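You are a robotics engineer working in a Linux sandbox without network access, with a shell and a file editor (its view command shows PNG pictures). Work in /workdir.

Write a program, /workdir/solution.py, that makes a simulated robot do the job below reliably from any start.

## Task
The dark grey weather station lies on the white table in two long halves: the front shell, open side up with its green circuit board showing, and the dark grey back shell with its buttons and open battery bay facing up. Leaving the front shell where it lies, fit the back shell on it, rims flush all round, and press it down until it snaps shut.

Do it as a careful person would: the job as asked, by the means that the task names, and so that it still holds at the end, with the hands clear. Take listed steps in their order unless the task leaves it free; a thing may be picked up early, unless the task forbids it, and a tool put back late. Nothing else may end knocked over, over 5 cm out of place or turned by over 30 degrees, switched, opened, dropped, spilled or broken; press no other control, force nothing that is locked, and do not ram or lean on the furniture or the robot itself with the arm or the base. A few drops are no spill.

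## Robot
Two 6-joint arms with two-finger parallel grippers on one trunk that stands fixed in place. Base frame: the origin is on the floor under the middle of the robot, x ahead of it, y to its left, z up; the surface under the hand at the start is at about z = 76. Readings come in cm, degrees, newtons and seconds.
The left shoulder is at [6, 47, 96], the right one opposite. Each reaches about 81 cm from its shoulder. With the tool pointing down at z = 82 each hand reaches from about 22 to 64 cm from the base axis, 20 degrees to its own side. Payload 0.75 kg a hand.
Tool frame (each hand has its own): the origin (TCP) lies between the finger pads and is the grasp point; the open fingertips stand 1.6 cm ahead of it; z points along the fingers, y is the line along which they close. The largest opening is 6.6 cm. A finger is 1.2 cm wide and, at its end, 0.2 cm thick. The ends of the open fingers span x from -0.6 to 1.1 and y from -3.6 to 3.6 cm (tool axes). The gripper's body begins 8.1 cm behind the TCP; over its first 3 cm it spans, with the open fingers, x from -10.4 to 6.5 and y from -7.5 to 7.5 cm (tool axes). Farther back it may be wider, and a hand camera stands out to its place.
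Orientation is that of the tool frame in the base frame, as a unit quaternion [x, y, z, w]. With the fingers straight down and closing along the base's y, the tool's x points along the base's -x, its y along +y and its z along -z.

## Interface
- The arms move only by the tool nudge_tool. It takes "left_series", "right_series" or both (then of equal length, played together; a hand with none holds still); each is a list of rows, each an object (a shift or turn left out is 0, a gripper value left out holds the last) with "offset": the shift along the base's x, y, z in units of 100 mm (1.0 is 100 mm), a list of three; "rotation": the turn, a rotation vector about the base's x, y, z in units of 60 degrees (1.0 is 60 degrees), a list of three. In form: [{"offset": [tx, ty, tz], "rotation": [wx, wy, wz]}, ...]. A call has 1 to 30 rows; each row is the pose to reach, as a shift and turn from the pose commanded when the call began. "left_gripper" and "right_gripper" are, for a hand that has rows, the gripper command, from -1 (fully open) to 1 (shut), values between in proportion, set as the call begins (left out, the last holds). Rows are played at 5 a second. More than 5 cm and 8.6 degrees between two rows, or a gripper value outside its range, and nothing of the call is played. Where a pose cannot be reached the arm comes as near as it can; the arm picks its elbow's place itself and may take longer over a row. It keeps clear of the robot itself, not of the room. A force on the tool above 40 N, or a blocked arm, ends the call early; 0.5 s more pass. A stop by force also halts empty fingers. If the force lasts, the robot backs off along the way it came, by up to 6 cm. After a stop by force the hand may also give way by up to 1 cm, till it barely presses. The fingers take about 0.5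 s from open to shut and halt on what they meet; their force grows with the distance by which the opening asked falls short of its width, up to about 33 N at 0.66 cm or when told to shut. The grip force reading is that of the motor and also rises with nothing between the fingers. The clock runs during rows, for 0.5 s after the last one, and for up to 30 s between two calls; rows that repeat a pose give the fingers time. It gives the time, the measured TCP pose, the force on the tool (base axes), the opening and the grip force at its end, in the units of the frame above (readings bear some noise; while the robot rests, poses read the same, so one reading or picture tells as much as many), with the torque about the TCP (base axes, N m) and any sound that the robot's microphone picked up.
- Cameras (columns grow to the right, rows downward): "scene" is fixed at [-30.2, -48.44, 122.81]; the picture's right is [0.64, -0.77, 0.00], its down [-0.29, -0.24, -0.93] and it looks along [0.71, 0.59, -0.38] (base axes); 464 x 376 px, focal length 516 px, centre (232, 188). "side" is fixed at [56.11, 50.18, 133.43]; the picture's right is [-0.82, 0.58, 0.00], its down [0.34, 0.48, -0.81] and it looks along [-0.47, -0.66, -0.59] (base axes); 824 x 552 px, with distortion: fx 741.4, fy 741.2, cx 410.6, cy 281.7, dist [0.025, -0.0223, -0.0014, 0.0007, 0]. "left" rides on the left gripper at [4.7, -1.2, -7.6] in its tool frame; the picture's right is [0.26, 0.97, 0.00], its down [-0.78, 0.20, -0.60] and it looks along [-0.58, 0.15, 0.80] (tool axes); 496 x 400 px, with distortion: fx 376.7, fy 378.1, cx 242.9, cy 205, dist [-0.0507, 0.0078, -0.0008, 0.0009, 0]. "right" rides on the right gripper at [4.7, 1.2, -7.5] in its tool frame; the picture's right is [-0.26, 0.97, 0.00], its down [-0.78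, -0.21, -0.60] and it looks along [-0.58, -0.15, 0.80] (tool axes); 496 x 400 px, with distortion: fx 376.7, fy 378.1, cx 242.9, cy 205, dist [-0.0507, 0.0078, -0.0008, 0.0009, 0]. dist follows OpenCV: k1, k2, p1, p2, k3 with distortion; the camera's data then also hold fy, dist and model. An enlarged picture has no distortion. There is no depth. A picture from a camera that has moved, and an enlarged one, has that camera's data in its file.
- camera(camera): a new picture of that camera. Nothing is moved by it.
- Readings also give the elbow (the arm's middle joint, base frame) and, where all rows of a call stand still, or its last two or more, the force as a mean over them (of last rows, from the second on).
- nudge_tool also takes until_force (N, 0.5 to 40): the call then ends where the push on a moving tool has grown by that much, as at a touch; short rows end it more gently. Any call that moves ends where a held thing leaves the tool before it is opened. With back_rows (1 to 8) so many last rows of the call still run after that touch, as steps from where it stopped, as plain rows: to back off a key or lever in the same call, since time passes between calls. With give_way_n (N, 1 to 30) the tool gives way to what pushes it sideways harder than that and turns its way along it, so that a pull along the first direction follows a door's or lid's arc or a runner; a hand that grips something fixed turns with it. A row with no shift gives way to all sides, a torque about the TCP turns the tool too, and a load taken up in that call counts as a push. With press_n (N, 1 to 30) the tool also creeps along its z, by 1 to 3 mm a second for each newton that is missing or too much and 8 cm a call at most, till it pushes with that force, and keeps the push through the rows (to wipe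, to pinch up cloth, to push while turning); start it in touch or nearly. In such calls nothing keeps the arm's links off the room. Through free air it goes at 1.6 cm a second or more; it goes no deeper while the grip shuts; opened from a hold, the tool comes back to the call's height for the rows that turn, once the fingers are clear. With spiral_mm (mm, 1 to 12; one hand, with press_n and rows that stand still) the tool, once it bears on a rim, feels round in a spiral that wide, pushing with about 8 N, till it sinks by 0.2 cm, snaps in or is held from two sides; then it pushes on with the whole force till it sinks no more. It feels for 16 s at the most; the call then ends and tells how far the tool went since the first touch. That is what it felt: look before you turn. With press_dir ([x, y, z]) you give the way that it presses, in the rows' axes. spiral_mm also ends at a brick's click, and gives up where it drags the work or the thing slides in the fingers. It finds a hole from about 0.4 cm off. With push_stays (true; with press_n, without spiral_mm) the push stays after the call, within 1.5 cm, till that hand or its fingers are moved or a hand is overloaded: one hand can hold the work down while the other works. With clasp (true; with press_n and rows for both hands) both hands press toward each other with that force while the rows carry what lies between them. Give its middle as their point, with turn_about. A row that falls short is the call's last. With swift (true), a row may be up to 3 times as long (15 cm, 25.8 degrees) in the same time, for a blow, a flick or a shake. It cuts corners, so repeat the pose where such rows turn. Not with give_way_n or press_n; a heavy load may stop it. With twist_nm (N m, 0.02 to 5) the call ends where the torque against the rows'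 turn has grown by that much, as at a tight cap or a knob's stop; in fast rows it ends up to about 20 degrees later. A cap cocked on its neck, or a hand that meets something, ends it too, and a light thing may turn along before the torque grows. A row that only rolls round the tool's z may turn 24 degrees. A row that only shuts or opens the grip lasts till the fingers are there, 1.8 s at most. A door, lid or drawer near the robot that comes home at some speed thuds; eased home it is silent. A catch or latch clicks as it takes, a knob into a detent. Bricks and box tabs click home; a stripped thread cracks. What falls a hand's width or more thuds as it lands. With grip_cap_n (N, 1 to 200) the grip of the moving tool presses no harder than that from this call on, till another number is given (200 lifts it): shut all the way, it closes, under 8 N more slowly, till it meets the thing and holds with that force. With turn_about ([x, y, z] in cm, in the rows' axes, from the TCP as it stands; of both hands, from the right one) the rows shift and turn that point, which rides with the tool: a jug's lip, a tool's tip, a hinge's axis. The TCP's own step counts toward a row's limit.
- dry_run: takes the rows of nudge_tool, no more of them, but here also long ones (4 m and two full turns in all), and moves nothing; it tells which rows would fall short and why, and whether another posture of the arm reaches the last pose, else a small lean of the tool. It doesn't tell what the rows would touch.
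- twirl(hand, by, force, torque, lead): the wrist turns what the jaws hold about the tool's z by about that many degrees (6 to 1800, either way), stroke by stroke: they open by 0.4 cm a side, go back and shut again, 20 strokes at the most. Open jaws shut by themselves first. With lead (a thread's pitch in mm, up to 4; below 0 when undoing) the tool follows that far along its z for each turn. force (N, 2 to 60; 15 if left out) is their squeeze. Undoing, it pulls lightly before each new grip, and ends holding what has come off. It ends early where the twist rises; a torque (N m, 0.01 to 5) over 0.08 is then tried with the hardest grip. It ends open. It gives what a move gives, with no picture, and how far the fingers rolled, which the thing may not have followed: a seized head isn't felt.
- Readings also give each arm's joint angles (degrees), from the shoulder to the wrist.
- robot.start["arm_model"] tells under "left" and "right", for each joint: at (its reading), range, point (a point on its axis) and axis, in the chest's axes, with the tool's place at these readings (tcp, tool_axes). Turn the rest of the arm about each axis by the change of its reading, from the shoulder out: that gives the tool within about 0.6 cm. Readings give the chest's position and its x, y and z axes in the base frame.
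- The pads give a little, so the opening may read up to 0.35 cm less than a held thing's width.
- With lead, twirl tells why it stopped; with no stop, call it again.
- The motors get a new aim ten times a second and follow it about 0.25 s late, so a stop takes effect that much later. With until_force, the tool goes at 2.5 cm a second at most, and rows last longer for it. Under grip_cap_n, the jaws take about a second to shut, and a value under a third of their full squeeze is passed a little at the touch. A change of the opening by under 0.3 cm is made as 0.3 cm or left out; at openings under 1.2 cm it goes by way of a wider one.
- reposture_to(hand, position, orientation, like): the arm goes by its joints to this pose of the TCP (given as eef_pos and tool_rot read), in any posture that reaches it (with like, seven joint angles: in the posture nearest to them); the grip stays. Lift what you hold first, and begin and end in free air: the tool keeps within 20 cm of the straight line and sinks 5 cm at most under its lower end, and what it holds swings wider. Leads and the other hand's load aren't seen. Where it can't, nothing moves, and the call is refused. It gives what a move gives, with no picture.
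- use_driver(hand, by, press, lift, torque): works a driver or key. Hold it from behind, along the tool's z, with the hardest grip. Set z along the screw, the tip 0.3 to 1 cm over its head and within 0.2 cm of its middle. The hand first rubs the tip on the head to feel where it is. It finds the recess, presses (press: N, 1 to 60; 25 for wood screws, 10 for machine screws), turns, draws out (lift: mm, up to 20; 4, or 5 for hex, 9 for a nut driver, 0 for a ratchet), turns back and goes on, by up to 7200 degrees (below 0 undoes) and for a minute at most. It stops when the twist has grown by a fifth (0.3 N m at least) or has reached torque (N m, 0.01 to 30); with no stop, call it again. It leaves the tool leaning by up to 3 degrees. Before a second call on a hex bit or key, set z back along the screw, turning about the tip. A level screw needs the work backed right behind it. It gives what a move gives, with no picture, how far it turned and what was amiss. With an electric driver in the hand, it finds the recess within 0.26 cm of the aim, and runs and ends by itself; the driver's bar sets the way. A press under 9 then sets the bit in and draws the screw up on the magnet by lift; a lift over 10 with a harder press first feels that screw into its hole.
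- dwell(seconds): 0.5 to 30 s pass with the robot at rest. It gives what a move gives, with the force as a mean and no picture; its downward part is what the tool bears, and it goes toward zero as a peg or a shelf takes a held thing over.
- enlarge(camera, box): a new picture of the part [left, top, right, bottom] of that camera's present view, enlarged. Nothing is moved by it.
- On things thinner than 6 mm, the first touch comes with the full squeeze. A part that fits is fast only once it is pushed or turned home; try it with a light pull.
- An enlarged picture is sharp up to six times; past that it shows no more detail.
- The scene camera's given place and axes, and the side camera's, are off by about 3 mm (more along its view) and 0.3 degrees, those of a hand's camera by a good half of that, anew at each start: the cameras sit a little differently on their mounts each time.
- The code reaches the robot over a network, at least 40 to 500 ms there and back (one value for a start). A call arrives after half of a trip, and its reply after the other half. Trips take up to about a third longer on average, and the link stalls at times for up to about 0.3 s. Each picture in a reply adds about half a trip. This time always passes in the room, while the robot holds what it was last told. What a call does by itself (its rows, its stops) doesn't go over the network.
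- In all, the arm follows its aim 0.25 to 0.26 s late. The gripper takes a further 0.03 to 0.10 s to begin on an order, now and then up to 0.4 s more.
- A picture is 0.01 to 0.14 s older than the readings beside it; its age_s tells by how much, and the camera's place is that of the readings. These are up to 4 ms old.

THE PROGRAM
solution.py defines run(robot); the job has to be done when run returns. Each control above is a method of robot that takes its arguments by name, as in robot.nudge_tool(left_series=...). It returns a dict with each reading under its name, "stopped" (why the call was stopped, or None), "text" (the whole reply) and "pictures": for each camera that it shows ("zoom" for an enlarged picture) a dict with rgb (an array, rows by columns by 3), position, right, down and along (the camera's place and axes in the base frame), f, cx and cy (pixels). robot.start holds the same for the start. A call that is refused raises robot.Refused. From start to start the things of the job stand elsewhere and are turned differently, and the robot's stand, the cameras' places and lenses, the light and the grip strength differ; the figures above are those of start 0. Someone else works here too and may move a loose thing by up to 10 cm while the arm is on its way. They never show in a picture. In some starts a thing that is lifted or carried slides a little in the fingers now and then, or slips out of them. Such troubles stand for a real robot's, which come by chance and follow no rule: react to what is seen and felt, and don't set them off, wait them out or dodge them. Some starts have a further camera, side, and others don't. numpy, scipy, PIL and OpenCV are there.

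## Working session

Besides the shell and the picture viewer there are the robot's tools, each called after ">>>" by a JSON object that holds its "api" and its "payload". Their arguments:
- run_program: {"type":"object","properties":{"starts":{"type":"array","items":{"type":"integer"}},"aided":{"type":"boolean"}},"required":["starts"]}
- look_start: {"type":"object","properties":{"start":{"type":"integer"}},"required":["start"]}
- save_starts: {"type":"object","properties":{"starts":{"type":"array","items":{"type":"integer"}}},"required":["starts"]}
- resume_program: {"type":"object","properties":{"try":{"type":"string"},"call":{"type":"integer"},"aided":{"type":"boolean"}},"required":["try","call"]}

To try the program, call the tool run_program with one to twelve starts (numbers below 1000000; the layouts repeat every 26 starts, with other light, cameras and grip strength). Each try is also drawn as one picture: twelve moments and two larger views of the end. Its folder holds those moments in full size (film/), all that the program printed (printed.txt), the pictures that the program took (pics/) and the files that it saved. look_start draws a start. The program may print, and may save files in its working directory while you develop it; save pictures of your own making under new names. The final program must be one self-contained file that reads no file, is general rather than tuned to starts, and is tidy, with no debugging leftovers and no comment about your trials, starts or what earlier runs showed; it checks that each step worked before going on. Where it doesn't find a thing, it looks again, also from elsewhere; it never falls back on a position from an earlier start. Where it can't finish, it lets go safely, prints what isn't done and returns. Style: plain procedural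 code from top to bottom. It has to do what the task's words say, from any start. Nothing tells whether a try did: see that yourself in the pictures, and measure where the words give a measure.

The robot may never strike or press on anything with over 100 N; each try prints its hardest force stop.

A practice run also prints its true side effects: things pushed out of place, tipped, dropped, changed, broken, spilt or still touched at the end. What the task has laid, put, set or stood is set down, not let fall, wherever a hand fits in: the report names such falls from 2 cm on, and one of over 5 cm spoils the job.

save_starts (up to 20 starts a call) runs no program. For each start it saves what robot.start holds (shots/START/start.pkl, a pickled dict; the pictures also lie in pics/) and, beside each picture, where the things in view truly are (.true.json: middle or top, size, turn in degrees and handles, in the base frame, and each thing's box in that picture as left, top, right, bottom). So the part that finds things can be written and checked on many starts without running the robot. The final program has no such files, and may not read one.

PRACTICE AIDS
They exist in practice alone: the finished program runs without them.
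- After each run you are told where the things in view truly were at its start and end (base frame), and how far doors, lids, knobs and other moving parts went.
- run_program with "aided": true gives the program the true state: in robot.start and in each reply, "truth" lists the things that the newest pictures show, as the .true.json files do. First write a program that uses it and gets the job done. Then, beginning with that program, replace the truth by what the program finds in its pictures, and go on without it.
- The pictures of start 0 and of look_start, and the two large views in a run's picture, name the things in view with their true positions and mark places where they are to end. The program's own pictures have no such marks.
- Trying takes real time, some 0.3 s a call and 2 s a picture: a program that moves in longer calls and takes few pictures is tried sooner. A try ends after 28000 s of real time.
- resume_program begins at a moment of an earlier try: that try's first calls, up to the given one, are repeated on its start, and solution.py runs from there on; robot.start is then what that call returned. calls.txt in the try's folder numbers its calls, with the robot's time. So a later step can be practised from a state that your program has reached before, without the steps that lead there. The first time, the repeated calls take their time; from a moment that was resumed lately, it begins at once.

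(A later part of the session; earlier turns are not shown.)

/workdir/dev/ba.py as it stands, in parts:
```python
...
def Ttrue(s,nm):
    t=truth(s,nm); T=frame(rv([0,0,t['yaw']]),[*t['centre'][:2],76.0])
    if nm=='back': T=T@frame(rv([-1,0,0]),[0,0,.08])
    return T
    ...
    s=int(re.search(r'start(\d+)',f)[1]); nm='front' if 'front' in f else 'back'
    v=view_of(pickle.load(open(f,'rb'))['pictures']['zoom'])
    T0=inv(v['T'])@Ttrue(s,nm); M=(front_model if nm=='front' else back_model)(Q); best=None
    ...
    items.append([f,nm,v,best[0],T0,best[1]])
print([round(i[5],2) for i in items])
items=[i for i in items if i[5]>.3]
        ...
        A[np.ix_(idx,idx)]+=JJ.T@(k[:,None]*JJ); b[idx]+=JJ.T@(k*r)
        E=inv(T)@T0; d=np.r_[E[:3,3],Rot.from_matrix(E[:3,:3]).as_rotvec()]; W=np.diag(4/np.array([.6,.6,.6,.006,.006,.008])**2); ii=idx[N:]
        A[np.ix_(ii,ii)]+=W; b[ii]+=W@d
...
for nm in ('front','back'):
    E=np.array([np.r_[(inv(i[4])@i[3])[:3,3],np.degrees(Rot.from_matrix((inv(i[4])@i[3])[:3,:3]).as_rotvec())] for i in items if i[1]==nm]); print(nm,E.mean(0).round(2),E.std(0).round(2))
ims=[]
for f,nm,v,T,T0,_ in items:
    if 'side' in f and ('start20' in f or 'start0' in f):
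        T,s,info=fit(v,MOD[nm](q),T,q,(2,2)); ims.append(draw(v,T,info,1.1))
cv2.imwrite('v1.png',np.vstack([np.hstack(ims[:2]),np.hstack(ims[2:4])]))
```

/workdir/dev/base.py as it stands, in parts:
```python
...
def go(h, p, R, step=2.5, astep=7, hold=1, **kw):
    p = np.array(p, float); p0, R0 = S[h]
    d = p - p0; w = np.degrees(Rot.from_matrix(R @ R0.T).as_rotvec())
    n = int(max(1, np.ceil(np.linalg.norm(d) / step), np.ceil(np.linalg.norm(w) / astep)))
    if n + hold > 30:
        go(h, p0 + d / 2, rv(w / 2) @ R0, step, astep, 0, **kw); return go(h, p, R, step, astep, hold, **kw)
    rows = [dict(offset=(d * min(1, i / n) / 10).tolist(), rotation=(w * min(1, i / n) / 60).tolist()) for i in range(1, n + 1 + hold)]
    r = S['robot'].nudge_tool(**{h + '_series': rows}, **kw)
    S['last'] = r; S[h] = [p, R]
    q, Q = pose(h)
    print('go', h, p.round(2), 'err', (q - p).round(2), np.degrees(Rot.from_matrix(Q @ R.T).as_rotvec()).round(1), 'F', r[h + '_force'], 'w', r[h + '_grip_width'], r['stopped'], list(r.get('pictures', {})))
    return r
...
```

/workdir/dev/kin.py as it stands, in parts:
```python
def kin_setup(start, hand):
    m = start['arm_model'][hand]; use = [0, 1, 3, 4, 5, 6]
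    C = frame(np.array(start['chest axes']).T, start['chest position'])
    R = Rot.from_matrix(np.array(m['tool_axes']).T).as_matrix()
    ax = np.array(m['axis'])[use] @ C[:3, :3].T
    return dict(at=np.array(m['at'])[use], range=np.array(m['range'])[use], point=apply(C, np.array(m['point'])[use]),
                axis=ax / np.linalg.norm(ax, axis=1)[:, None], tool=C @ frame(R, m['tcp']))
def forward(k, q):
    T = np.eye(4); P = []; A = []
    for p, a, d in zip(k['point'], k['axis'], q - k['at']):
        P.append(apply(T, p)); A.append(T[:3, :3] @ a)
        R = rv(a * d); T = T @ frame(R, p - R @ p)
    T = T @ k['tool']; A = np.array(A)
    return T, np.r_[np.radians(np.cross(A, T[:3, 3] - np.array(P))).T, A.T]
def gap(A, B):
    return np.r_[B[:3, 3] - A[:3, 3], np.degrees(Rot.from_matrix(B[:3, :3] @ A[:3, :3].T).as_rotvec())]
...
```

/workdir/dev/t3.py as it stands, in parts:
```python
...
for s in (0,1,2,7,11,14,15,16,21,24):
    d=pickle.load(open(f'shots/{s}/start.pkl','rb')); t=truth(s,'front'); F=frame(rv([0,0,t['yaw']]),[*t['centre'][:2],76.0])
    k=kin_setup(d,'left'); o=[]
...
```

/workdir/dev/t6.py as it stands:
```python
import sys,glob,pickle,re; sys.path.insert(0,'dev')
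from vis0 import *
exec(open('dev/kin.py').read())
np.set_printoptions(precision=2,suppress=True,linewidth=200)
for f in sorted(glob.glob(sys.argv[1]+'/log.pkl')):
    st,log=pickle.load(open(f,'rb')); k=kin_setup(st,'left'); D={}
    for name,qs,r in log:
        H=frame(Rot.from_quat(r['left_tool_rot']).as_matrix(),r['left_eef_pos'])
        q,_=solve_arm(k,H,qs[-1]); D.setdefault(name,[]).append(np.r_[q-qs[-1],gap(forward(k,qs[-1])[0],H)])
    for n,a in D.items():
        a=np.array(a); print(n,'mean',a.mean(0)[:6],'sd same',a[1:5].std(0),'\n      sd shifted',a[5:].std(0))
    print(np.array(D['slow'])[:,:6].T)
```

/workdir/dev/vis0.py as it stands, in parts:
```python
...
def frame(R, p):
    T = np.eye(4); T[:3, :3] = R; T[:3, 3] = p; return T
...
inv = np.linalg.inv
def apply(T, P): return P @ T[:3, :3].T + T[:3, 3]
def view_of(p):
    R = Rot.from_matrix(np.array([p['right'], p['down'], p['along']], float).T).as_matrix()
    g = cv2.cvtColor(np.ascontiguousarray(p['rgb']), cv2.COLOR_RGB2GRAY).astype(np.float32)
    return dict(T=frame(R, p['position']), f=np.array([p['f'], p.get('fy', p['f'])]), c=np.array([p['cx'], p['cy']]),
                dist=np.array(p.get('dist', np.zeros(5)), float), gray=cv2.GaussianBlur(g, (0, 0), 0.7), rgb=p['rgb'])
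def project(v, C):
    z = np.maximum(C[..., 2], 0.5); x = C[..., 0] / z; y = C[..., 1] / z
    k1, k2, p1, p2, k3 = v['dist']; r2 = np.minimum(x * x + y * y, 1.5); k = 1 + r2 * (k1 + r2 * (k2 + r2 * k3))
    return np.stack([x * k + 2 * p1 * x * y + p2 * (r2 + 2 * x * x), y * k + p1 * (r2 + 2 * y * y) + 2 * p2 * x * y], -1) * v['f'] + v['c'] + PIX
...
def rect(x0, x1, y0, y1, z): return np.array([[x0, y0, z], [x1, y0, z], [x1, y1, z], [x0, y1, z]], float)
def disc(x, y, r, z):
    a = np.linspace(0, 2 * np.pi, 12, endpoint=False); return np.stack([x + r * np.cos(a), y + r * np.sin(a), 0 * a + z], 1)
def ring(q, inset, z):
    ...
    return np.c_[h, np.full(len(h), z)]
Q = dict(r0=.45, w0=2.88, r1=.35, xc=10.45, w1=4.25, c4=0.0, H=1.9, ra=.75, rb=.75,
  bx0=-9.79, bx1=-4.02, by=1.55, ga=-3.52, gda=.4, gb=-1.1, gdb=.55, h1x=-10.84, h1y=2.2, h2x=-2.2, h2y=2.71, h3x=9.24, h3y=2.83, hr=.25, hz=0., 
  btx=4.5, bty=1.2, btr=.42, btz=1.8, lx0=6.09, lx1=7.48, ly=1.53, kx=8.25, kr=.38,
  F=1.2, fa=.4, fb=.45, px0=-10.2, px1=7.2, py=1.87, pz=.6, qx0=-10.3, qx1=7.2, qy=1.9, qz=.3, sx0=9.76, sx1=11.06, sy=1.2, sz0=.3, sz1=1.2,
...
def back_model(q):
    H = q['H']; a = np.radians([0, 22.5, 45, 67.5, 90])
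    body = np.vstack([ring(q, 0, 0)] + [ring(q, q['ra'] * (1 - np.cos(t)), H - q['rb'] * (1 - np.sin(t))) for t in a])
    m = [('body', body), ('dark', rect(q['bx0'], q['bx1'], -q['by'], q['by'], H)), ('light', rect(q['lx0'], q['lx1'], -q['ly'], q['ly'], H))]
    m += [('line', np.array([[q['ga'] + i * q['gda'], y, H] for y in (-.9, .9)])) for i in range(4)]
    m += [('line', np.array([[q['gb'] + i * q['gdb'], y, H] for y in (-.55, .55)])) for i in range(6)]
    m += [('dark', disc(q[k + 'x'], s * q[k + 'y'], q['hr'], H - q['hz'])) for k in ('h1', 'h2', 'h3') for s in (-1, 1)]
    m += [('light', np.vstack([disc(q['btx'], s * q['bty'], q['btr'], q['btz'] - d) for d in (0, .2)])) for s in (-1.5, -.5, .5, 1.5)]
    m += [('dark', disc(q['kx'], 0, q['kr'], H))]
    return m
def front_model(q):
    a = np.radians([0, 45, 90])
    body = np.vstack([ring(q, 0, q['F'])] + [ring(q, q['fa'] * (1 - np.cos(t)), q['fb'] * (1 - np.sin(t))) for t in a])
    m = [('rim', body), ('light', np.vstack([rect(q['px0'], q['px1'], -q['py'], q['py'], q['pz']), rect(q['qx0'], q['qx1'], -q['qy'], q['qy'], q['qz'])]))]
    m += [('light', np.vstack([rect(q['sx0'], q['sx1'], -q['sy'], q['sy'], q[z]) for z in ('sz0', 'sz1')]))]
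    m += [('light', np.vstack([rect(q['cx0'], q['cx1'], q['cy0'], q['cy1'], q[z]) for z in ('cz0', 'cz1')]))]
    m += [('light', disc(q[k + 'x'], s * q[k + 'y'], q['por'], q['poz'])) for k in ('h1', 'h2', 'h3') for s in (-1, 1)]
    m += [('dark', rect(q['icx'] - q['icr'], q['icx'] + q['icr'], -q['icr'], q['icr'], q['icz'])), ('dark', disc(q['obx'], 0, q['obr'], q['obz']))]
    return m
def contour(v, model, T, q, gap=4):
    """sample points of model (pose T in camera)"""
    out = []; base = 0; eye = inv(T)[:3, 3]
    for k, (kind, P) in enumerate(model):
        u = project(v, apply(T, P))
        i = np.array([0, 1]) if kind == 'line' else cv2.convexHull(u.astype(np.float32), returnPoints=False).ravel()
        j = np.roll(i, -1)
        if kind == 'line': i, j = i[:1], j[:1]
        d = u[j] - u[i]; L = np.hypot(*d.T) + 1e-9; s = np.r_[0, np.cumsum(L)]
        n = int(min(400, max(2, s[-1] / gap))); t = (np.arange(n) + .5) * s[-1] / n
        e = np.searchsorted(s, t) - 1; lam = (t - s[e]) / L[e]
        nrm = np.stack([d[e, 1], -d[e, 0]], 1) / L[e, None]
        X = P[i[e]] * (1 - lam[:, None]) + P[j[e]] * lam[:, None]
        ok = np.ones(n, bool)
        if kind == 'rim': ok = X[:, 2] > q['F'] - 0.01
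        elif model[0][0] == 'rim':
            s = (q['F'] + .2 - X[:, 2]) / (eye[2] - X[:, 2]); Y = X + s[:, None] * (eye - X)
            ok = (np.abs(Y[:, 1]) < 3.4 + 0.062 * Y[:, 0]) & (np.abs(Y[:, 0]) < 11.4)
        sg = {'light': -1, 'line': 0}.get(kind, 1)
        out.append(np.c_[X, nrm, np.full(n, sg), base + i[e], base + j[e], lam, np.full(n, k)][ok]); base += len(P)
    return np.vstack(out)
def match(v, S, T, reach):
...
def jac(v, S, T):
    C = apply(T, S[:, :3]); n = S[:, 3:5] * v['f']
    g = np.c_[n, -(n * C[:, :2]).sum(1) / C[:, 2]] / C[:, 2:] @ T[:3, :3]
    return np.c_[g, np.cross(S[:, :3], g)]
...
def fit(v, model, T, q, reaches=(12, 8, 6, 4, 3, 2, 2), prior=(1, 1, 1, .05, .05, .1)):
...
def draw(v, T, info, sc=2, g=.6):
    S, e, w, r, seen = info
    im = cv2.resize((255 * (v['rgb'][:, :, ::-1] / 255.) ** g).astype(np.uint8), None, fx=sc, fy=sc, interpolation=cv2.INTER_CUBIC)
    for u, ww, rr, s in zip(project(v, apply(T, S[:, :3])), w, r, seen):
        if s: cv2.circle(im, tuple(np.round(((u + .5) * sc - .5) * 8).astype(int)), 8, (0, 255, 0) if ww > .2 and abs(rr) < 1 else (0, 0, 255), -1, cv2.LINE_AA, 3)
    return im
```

>>> {"api": "run_program", "payload": {"starts": [4], "aided": true}}

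```text
start 4: the program ran to its end; ended at 180 s after 69 calls; force stops 0; side effects: none; picture: runs/007_start4/film.png
truly, at the start (base frame, cm): grey station front shell middle [33.5, -14.3, 76.7], turned -89.0 degrees; grey station alarm button middle [33.2, 10.5, 77.8], slid to -0.0 (shut 0.0, open 0.1); grey station hour button middle [34.4, 10.5, 77.8], slid to -0.0 (shut 0.0, open 0.1); grey station unit button middle [35.6, 10.5, 77.8], slid to -0.0 (shut 0.0, open 0.1); grey station back shell middle [35.0, 15.0, 77.0], turned -90.0 degrees; grey station channel button middle [36.8, 10.5, 77.7], slid to -0.0 (shut 0.0, open 0.1); grey station second battery slot spring middle [34.3, 19.4, 77.0], slid to -0.0 (shut 0.0, open 0.2); grey station first battery slot spring middle [35.8, 24.3, 77.0], slid to -0.0 (shut 0.0, open 0.2); grey station talk button middle [33.6, -26.2, 76.8], slid to -0.0 (shut 0.0, open 0.1); cross-head screwdriver middle [53.0, 14.5, 76.9], turned -70.0 degrees; plastic pry tool middle [48.8, 0.9, 76.3], turned -94.0 degrees; circuit brush middle [48.8, -35.3, 76.9], turned 86.0 degrees; stand cord middle [56.6, -40.8, 76.5]; sensor channel switch middle [62.4, 27.4, 78.9], slid to 0.0 (shut 0.0, open 1.6); sensor send button middle [65.2, 24.1, 78.7], slid to -0.0 (shut 0.0, open 0.1); tester button middle [50.4, 43.4, 78.4], slid to -0.0 (shut 0.0, open 0.1)
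truly, at the end (base frame, cm): grey station front shell middle [33.5, -14.3, 76.7], turned -89.0 degrees; grey station unit button middle [35.6, 10.5, 77.8], slid to -0.0 (shut 0.0, open 0.1); grey station channel button middle [36.8, 10.5, 77.7], slid to -0.0 (shut 0.0, open 0.1); grey station hour button middle [34.4, 10.5, 77.8], slid to -0.0 (shut 0.0, open 0.1); grey station alarm button middle [33.2, 10.5, 77.8], slid to -0.0 (shut 0.0, open 0.1); plastic pry tool middle [48.8, 0.9, 76.3], turned -94.0 degrees; grey station back shell middle [35.0, 15.0, 77.0], turned -90.0 degrees; grey station second battery slot spring middle [34.3, 19.4, 77.0], slid to -0.0 (shut 0.0, open 0.2); grey station talk button middle [33.6, -26.2, 76.8], slid to -0.0 (shut 0.0, open 0.1); cross-head screwdriver middle [53.0, 14.5, 76.9], turned -70.0 degrees; grey station first battery slot spring middle [35.8, 24.3, 77.0], slid to -0.0 (shut 0.0, open 0.2); circuit brush middle [48.8, -35.3, 76.9], turned 86.0 degrees; weather station stand middle [67.8, 7.4, 78.9], turned -134.0 degrees; stand cord middle [56.6, -40.8, 76.5]; charger second slot spring middle [61.8, -49.7, 78.3], slid to -0.0 (shut 0.0, open 0.2); sensor send button middle [65.2, 24.1, 78.7], slid to -0.0 (shut 0.0, open 0.1)
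truly, parts that move: grey station alarm button slides from 0 (shut) to 1 (open) mm: -0 at the start, -0 to -0 on the way, -0 at the end; grey station hour button slides from 0 (shut) to 1 (open) mm: -0 at the start, -0 to -0 on the way, -0 at the end; grey station unit button slides from 0 (shut) to 1 (open) mm: -0 at the start, -0 to -0 on the way, -0 at the end; grey station channel button slides from 0 (shut) to 1 (open) mm: -0 at the start, -0 to -0 on the way, -0 at the end; grey station second battery slot spring slides from 0 (shut) to 2 (open) mm: -0 at the start, -0 to -0 on the way, -0 at the end; grey station first battery slot spring slides from 0 (shut) to 2 (open) mm: -0 at the start, -0 to -0 on the way, -0 at the end; grey station talk button slides from 0 (shut) to 1 (open) mm: -0 at the start, -0 to -0 on the way, -0 at the end; sensor channel switch slides from 0 (shut) to 16 (open) mm: 0 at the start, 0 to 0 on the way, 0 at the end
```

```bash
cd /workdir; python3 dev/t6.py "runs/007_*"
```

```text
fast mean [-0.34 -0.38  0.56  1.37  1.8  -0.84] sd same [0.12 0.27 0.37 0.14 0.13 0.14 0.11 0.15 0.08 0.1  0.15 0.15] 
      sd shifted [0.12 0.19 0.33 0.17 0.3  0.3  0.11 0.08 0.11 0.11 0.14 0.08]
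slow mean [-0.29 -0.26  0.36  1.31  1.77 -0.9 ] sd same [0.03 0.09 0.14 0.09 0.21 0.05 0.02 0.03 0.03 0.11 0.1  0.11] 
      sd shifted [0.05 0.11 0.17 0.18 0.17 0.24 0.05 0.03 0.07 0.06 0.08 0.15]
dither mean [-0.46  0.93  0.02  1.17  1.34 -1.14] sd same [0.07 0.16 0.09 0.2  0.24 0.21 0.08 0.05 0.15 0.25 0.23 0.1 ] 
      sd shifted [0.11 0.16 0.21 0.21 0.26 0.23 0.11 0.04 0.18 0.13 0.09 0.11]
buzz mean [-0.43  1.03  0.09  1.32  1.34 -1.19] sd same [0.11 0.04 0.18 0.08 0.15 0.07 0.07 0.1  0.08 0.11 0.07 0.04] 
      sd shifted [0.05 0.2  0.26 0.14 0.15 0.25 0.04 0.08 0.11 0.13 0.13 0.14]
ease mean [-0.34 -0.27  0.43  1.4   1.7  -1.06] sd same [0.01 0.08 0.19 0.03 0.19 0.1  0.03 0.04 0.03 0.06 0.1  0.08] 
      sd shifted [0.08 0.08 0.14 0.23 0.24 0.24 0.07 0.03 0.04 0.06 0.24 0.15]
still mean [-0.35 -0.12  0.14  1.44  1.67 -0.94] sd same [0.02 0.04 0.1  0.03 0.06 0.02 0.03 0.01 0.01 0.   0.   0.  ] 
      sd shifted [0. 0. 0. 0. 0. 0. 0. 0. 0. 0. 0. 0.]
[[-0.35 -0.31 -0.28 -0.37 -0.32 -0.26 -0.2  -0.28 -0.25 -0.35 -0.22 -0.31]
 [-0.67 -0.14 -0.35 -0.12 -0.22 -0.31 -0.37 -0.04 -0.22 -0.13 -0.34 -0.17]
 [ 1.04  0.2   0.5   0.13  0.21  0.42  0.38 -0.06  0.55  0.34  0.29  0.27]
 [ 1.44  1.5   1.44  1.32  1.29  1.33  1.04  1.11  1.57  1.43  1.07  1.22]
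 [ 1.34  1.85  1.54  2.06  2.06  1.83  1.65  2.03  1.53  1.72  1.96  1.67]
 [-1.08 -0.91 -1.   -1.04 -0.97 -0.92 -0.64 -0.8  -1.29 -1.01 -0.6  -0.58]]
```

```bash
cd /workdir; cat > dev/t7.py <<'E'
import sys,glob,pickle,re; sys.path.insert(0,'dev')
from vis0 import *
exec(open('dev/kin.py').read())
np.set_printoptions(precision=2,suppress=True,linewidth=200)
st,log=pickle.load(open('runs/007_start4/log.pkl','rb')); k=kin_setup(st,'left'); D={}; G=[]
for name,qs,r in log:
    q=np.array(r['left_joint angles'])[[0,1,3,4,5,6]]; H=frame(Rot.from_quat(r['left_tool_rot']).as_matrix(),r['left_eef_pos'])
    D.setdefault(name,[]).append(q-qs[-1]); G.append(gap(forward(k,q)[0],H))
print('fk(joints) vs pose',np.mean(G,0),np.std(G,0))
for n,a in D.items():
    a=np.array(a); print(n,'mean',a.mean(0),'sd same',a[1:5].std(0),'sd shifted',a[5:].std(0))
print(np.array(D['slow']).T); print(qs[-1])
log=pickle.load(open('runs/005_start4/log.pkl','rb'));C,Rd,Tq=pickle.load(open('dev/resp.pkl','rb'))
mv=[e for e in log if e[0]=='move' and e[1]=='left']
E=np.array([np.array(m[3]['left_joint angles'])[[0,1,3,4,5,6]] for m in mv])
for j in (0,3,4,5):
    print(j,'cmd ',(C[46:78,j]-C[1,j])); print(j,'read',E[46:78,j]-E[46,j])
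E
python3 dev/t7.py
```

```text
fk(joints) vs pose [-0.01 -0.01  0.01 -0.   -0.    0.02] [0.03 0.02 0.04 0.06 0.07 0.06]
fast mean [-0.37 -0.34  0.56  1.37  1.82 -0.9 ] sd same [0.15 0.27 0.38 0.08 0.12 0.11] sd shifted [0.13 0.22 0.34 0.16 0.23 0.23]
slow mean [-0.29 -0.23  0.34  1.29  1.75 -0.9 ] sd same [0.05 0.1  0.12 0.04 0.19 0.08] sd shifted [0.08 0.13 0.15 0.12 0.15 0.1 ]
dither mean [-0.48  0.93  0.    1.2   1.36 -1.19] sd same [0.09 0.18 0.11 0.19 0.19 0.23] sd shifted [0.11 0.17 0.17 0.17 0.23 0.2 ]
buzz mean [-0.44  1.06  0.05  1.35  1.38 -1.22] sd same [0.11 0.07 0.16 0.04 0.15 0.05] sd shifted [0.07 0.21 0.23 0.14 0.15 0.25]
ease mean [-0.37 -0.27  0.42  1.42  1.71 -1.11] sd same [0.04 0.07 0.23 0.11 0.2  0.14] sd shifted [0.05 0.08 0.14 0.19 0.2  0.22]
still mean [-0.39 -0.07  0.09  1.52  1.76 -1.07] sd same [0.04 0.   0.07 0.   0.04 0.  ] sd shifted [0. 0. 0. 0. 0. 0.]
[[-0.36 -0.26 -0.26 -0.36 -0.36 -0.24 -0.23 -0.33 -0.18 -0.42 -0.21 -0.32]
 [-0.69 -0.09 -0.29 -0.09 -0.29 -0.26 -0.36 -0.01 -0.15 -0.05 -0.36 -0.16]
 [ 0.94  0.14  0.44  0.14  0.24  0.43  0.42 -0.02  0.47  0.25  0.35  0.24]
 [ 1.28  1.38  1.28  1.28  1.28  1.37  1.19  1.04  1.42  1.39  1.24  1.28]
 [ 1.42  1.72  1.52  2.02  1.92  1.84  1.62  1.94  1.58  1.92  1.93  1.6 ]
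 [-0.99 -0.79 -0.99 -0.99 -0.89 -0.99 -0.84 -0.83 -1.03 -0.93 -0.79 -0.72]]
[ 52.52  37.87  82.03  28.18  39.58 -56.22]
0 cmd  [-0.    0.12  0.24  0.36  0.48  0.43  0.36  0.24  0.12 -0.   -0.12 -0.24 -0.36 -0.48 -0.24 -0.   -0.15 -0.3  -0.46 -0.61 -0.55 -0.46 -0.3  -0.15 -0.    0.15  0.31  0.46  0.62  0.31  0.    0.09]
0 read [ 0.   0.   0.   0.1  0.4  0.4  0.4  0.3  0.2  0.1  0.1  0.  -0.1 -0.3 -0.3 -0.2 -0.2 -0.2 -0.2 -0.6 -0.6 -0.5 -0.5 -0.4 -0.3 -0.1  0.1  0.3  0.4  0.4  0.1  0.1]
3 cmd  [ 0.   -1.05 -2.07 -3.07 -4.04 -3.65 -3.07 -2.07 -1.05  0.    1.07  2.17  3.3   4.45  2.17  0.    0.32  0.63  0.93  1.23  1.11  0.93  0.63  0.32  0.   -0.32 -0.66 -1.   -1.35 -0.66  0.   -0.19]
3 read [ 0.  -1.2 -2.3 -3.  -4.  -4.1 -3.4 -2.4 -1.6 -0.6  0.1  1.2  2.4  3.5  1.9  0.3  0.   0.   0.   0.9  0.9  0.6  0.5  0.5  0.5 -0.3 -1.1 -1.1 -1.2 -1.  -0.4 -0.3]
4 cmd  [-0.    0.41  0.84  1.27  1.72  1.54  1.27  0.84  0.41 -0.   -0.4  -0.79 -1.17 -1.53 -0.79 -0.    0.55  1.1   1.65  2.2   1.98  1.65  1.1   0.55 -0.   -0.55 -1.1  -1.66 -2.21 -1.1   0.   -0.32]
4 read [ 0.   0.8  1.   1.6  1.6  1.6  1.8  1.5  1.2  0.5  0.5  0.  -0.5 -0.9 -0.6 -0.1  1.   1.   1.7  2.6  2.7  2.   2.   1.3  0.6  0.3 -0.2 -0.8 -1.2 -0.9  0.2  0.3]
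5 cmd  [-0.    1.05  2.08  3.08  4.05  3.67  3.08  2.08  1.05 -0.   -1.08 -2.19 -3.32 -4.48 -2.19 -0.   -0.11 -0.21 -0.3  -0.38 -0.35 -0.3  -0.21 -0.11 -0.    0.12  0.24  0.38  0.53  0.24  0.    0.65]
5 read [ 0.   1.2  2.3  3.2  4.1  4.1  3.7  2.5  1.7  0.7  0.  -1.1 -2.2 -3.4 -1.8 -0.2  0.5  0.5  0.6  0.   0.   0.4  0.4  0.1  0.1  0.   0.9  0.7  0.6  0.6  0.4  0.4]
```

```bash
cd /workdir; python3 - <<'E'
s=open('dev/vis0.py').read()
s=s.replace("m += [('light', np.vstack([disc(q['btx'], s * q['bty'], q['btr'], q['btz'] - d) for d in (0, .2)])) for s in (-1.5, -.5, .5, 1.5)]",
"m += [('light', np.vstack([disc(q['btx'], s * q['bty'], .425, q[z]) for z in ('btz', 'btz0')])) for s in (-1.5, -.5, .5, 1.5)]")
s=s.replace("btz=1.8,","btz=1.86, btz0=1.75,")
s=s.replace("""    body = np.vstack([ring(q, 0, q['F'])] + [ring(q, q['fa'] * (1 - np.cos(t)), q['fb'] * (1 - np.sin(t))) for t in a])""","""    body = np.vstack([ring(q, 0, q['F']), ring(q, q['fa'], q['fb'])])""").replace("fa=.4,","fa=0.,")
s=s.replace("""    m += [('dark', rect(q['icx'] - q['icr'], q['icx'] + q['icr'], -q['icr'], q['icr'], q['icz'])), ('dark', disc(q['obx'], 0, q['obr'], q['obz']))]\n""","")
s=s.replace("        if kind == 'rim': ok = X[:, 2] > q['F'] - 0.01\n","        if kind == 'rim': pass\n")
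s=s.replace("r0=.45, w0=2.88, r1=.35, xc=10.45, w1=4.25, c4=0.0, H=1.9, ra=.75, rb=.75","r0=.48, w0=2.93, r1=.3, xc=10.66, w1=4.23, c4=0.0, H=1.9, ra=.6, rb=1.0")
open('dev/vis0.py','w').write(s)
s=open('dev/ba.py').read()
s=s.replace("print([round(i[5],2) for i in items])","""log=pickle.load(open('runs/005_start4/log.pkl','rb')); pics=[e[2] for e in log if e[0]=='pic']
extra=[(4,'front',pics[0]),(4,'front',pics[1])]+[(0,'back' if k[0]=='l' else 'front',list(pickle.load(open(f'runs/003_start0/{k}.pkl','rb'))['pictures'].values())[0]) for k in ('l1z2','l2','l2z','l3')]
for s,nm,p in extra:
    v=view_of(p); T0=inv(v['T'])@Ttrue(s,nm); M=(front_model if nm=='front' else back_model)(Q); best=None
    for dx in (-2,-1,0,1,2):
        for dy in (-2,-1,0,1,2):
            T=T0.copy(); T[:2,3]+=[dx,dy]; r=fit(v,M,T,Q,reaches=(16,12,8,5,3,2),prior=(1,1,1,.05,.05,.05))
            if best is None or r[1]>best[1]: best=r
    items.append(['hand',nm,v,best[0],None,best[1]])
""")
s=s.replace("        E=inv(T)@T0; d=","        E=inv(T)@(T if T0 is None else T0); d=").replace("for i in items if i[1]==nm]","for i in items if i[1]==nm and i[4] is not None]")
s=s.replace("if 'side' in f and ('start20' in f or 'start0' in f):","if f=='hand' and nm=='front':").replace("draw(v,T,info,1.1)","draw(v,T,info,1.8)").replace("np.vstack([np.hstack(ims[:2]),np.hstack(ims[2:4])])","np.hstack(ims)")
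open('dev/ba.py','w').write(s)
E
python3 dev/ba.py
cat > dev/fing.py <<'E'
import sys,glob,pickle,re; sys.path.insert(0,'dev')
from vis0 import *
from scipy.optimize import least_squares
np.set_printoptions(precision=3,suppress=True,linewidth=200)
def fingers(p,w):
    x0,x1,t,X0,Y0,X1,Y1,zt=p
    P=np.array([[x0,0,zt],[x1,0,zt],[x1,t,zt],[X0,Y0,-2.4],[X1,0,-2.4],[X1,Y1,-2.4]])+[0,w/2,0]
    return [('dark',P),('dark',P*[1,-1,1])]
items=[]
NOM={}
for h in ('left','right'):
    Ms=[]
    for s in range(26):
        d=pickle.load(open(f'shots/{s}/start.pkl','rb')); v=view_of(d['pictures'][h])
        M=inv(frame(Rot.from_quat(d[h+'_tool_rot']).as_matrix(),d[h+'_eef_pos']))@v['T']; Ms.append(M)
        items.append([v,d[h+'_grip_width'],(h,s),M])
log=pickle.load(open('runs/005_start4/log.pkl','rb')); w=6.6; M4=items[4][3]
seq=[]
for e in log[1:]:
    if e[0]=='move': w=e[3]['left_grip_width']
    elif e[1]=='left': seq.append([view_of(e[2]),w,('left',4),M4])
items+=seq[-5:-1]*3; print([i[1] for i in seq[-5:]])
keys=sorted({i[2] for i in items}); off={k:np.zeros(3) for k in keys}
p=np.array([-.1,1.1,.2,-1.1,0,1.1,1.8,1.6]); p0=p.copy()
for reach in (14,14,10,8,6,4,3,2,2):
    N=len(p); A=np.zeros((N+3*len(keys),)*2); b=np.zeros(len(A)); sc=[]
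    for v,w,key,M in items:
        T=inv(frame(np.eye(3),off[key])@M); mod=fingers(p,w)
        S=contour(v,mod,T,None,3); S=S[S[:,2]>-1.5]; e,ww,seen=match(v,S,T,reach)
        r=((e-project(v,apply(T,S[:,:3])))*S[:,3:5]).sum(1); J=jac(v,S,T)
        dP=np.array([(np.vstack([x for _,x in fingers(p+1e-4*np.eye(N)[i],w)])-np.vstack([x for _,x in mod]))/1e-4 for i in range(N)])
        D=dP[:,S[:,6].astype(int)]*(1-S[:,8:9])+dP[:,S[:,7].astype(int)]*S[:,8:9]
        JJ=np.c_[(D*J[None,:,:3]).sum(2).T,-J[:,:3]]; n=keys.index(key); idx=np.r_[0:N,N+3*n:N+3*n+3]
        k=ww/(1+(r/(reach*.4))**2); A[np.ix_(idx,idx)]+=JJ.T@(k[:,None]*JJ); b[idx]+=JJ.T@(k*r)
        sc.append(((ww>.2)&(abs(r)<1)).sum()/seen.sum())
    A+=np.diag(np.r_[np.ones(N)*10,np.ones(3*len(keys))*100]); b+=np.r_[10*(p0-p),-100*np.concatenate([off[k] for k in keys])]
    d=np.linalg.solve(A,b); p+=d[:N]
    for n,k in enumerate(keys): off[k]+=d[N+3*n:N+3*n+3]
print(p,np.round(sc,2)[::4])
for h in ('left','right'):
    O=np.array([off[k] for k in keys if k[0]==h]); G=np.array([i[3][:3,3] for i in items[:52] if i[2][0]==h]); print(h,O.mean(0),O.std(0),'true mount sd',(O+G).std(0),(O+G).mean(0))
E
python3 dev/fing.py
```

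```text
[0.98 0.97 0.92 0.91 0.98 0.96 0.96 0.98 0.99 0.89 0.9  0.99 1.   0.9
 0.9  0.99 0.98 0.97 0.92 0.9  1.   0.89 0.89 0.8  0.98 0.93 0.93 0.95
 0.99 0.97 0.75 0.97 0.97 0.87 0.95 0.99 0.98 0.72 0.98 0.99 0.98 0.97]
{'r0': 0.413, 'w0': 2.908, 'r1': 0.248, 'xc': 10.702, 'w1': 4.218, 'c4': -0.019, 'H': 1.918, 'ra': 0.506, 'rb': 1.114, 'bx0': -9.818, 'bx1': -4.031, 'by': 1.546, 'ga': -3.546, 'gda': 0.402, 'gb': -1.116, 'gdb': 0.551, 'h1x': -10.831, 'h1y': 2.182, 'h2x': -2.213, 'h2y': 2.697, 'h3x': 9.217, 'h3y': 2.809, 'hr': 0.262, 'hz': -0.001, 'btx': 4.492, 'bty': 1.205, 'btr': 0.42, 'btz': 1.826, 'btz0': 1.818, 'lx0': 6.076, 'lx1': 7.443, 'ly': 1.511, 'kx': 8.215, 'kr': 0.395, 'F': 1.17, 'fa': 0.005, 'fb': 0.551, 'px0': -10.126, 'px1': 7.229, 'py': 1.857, 'pz': 0.665, 'qx0': -10.232, 'qx1': 7.216, 'qy': 1.923, 'qz': 0.273, 'sx0': 9.824, 'sx1': 11.107, 'sy': 1.197, 'sz0': 0.232, 'sz1': 1.075, 'cx0': 0.104, 'cx1': 1.291, 'cy0': -2.303, 'cy1': -1.761, 'cz0': 0.692, 'cz1': 1.153, 'poz': 1.177, 'por': 0.291, 'icx': 3.7, 'icr': 0.6, 'icz': 0.7, 'obx': -5.0, 'obr': 0.58, 'obz': 0.62}
front [ 0.09 -0.07  0.02 -0.05 -0.01  0.12] [0.36 0.29 0.34 0.17 0.19 0.24]
back [ 0.04 -0.09 -0.02 -0.13 -0.04  0.01] [0.41 0.25 0.34 0.13 0.17 0.14]
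[6.6, 4.99, 3.3, 1.6, 0.0]
[-0.168  0.827  0.178 -1.566  0.38   1.606  1.956  1.557] [0.99 0.99 0.96 0.95 0.85 0.99 0.98 0.93 0.97 0.98 1.   0.99 0.91 1.   1.   1.  ]
left [-0.007 -0.02  -0.012] [0.231 0.181 0.171] true mount sd [0.14  0.107 0.176] [ 4.686 -1.254 -7.639]
right [ 0.008 -0.01   0.009] [0.13  0.11  0.158] true mount sd [0.112 0.09  0.163] [ 4.724  1.254 -7.605]
```

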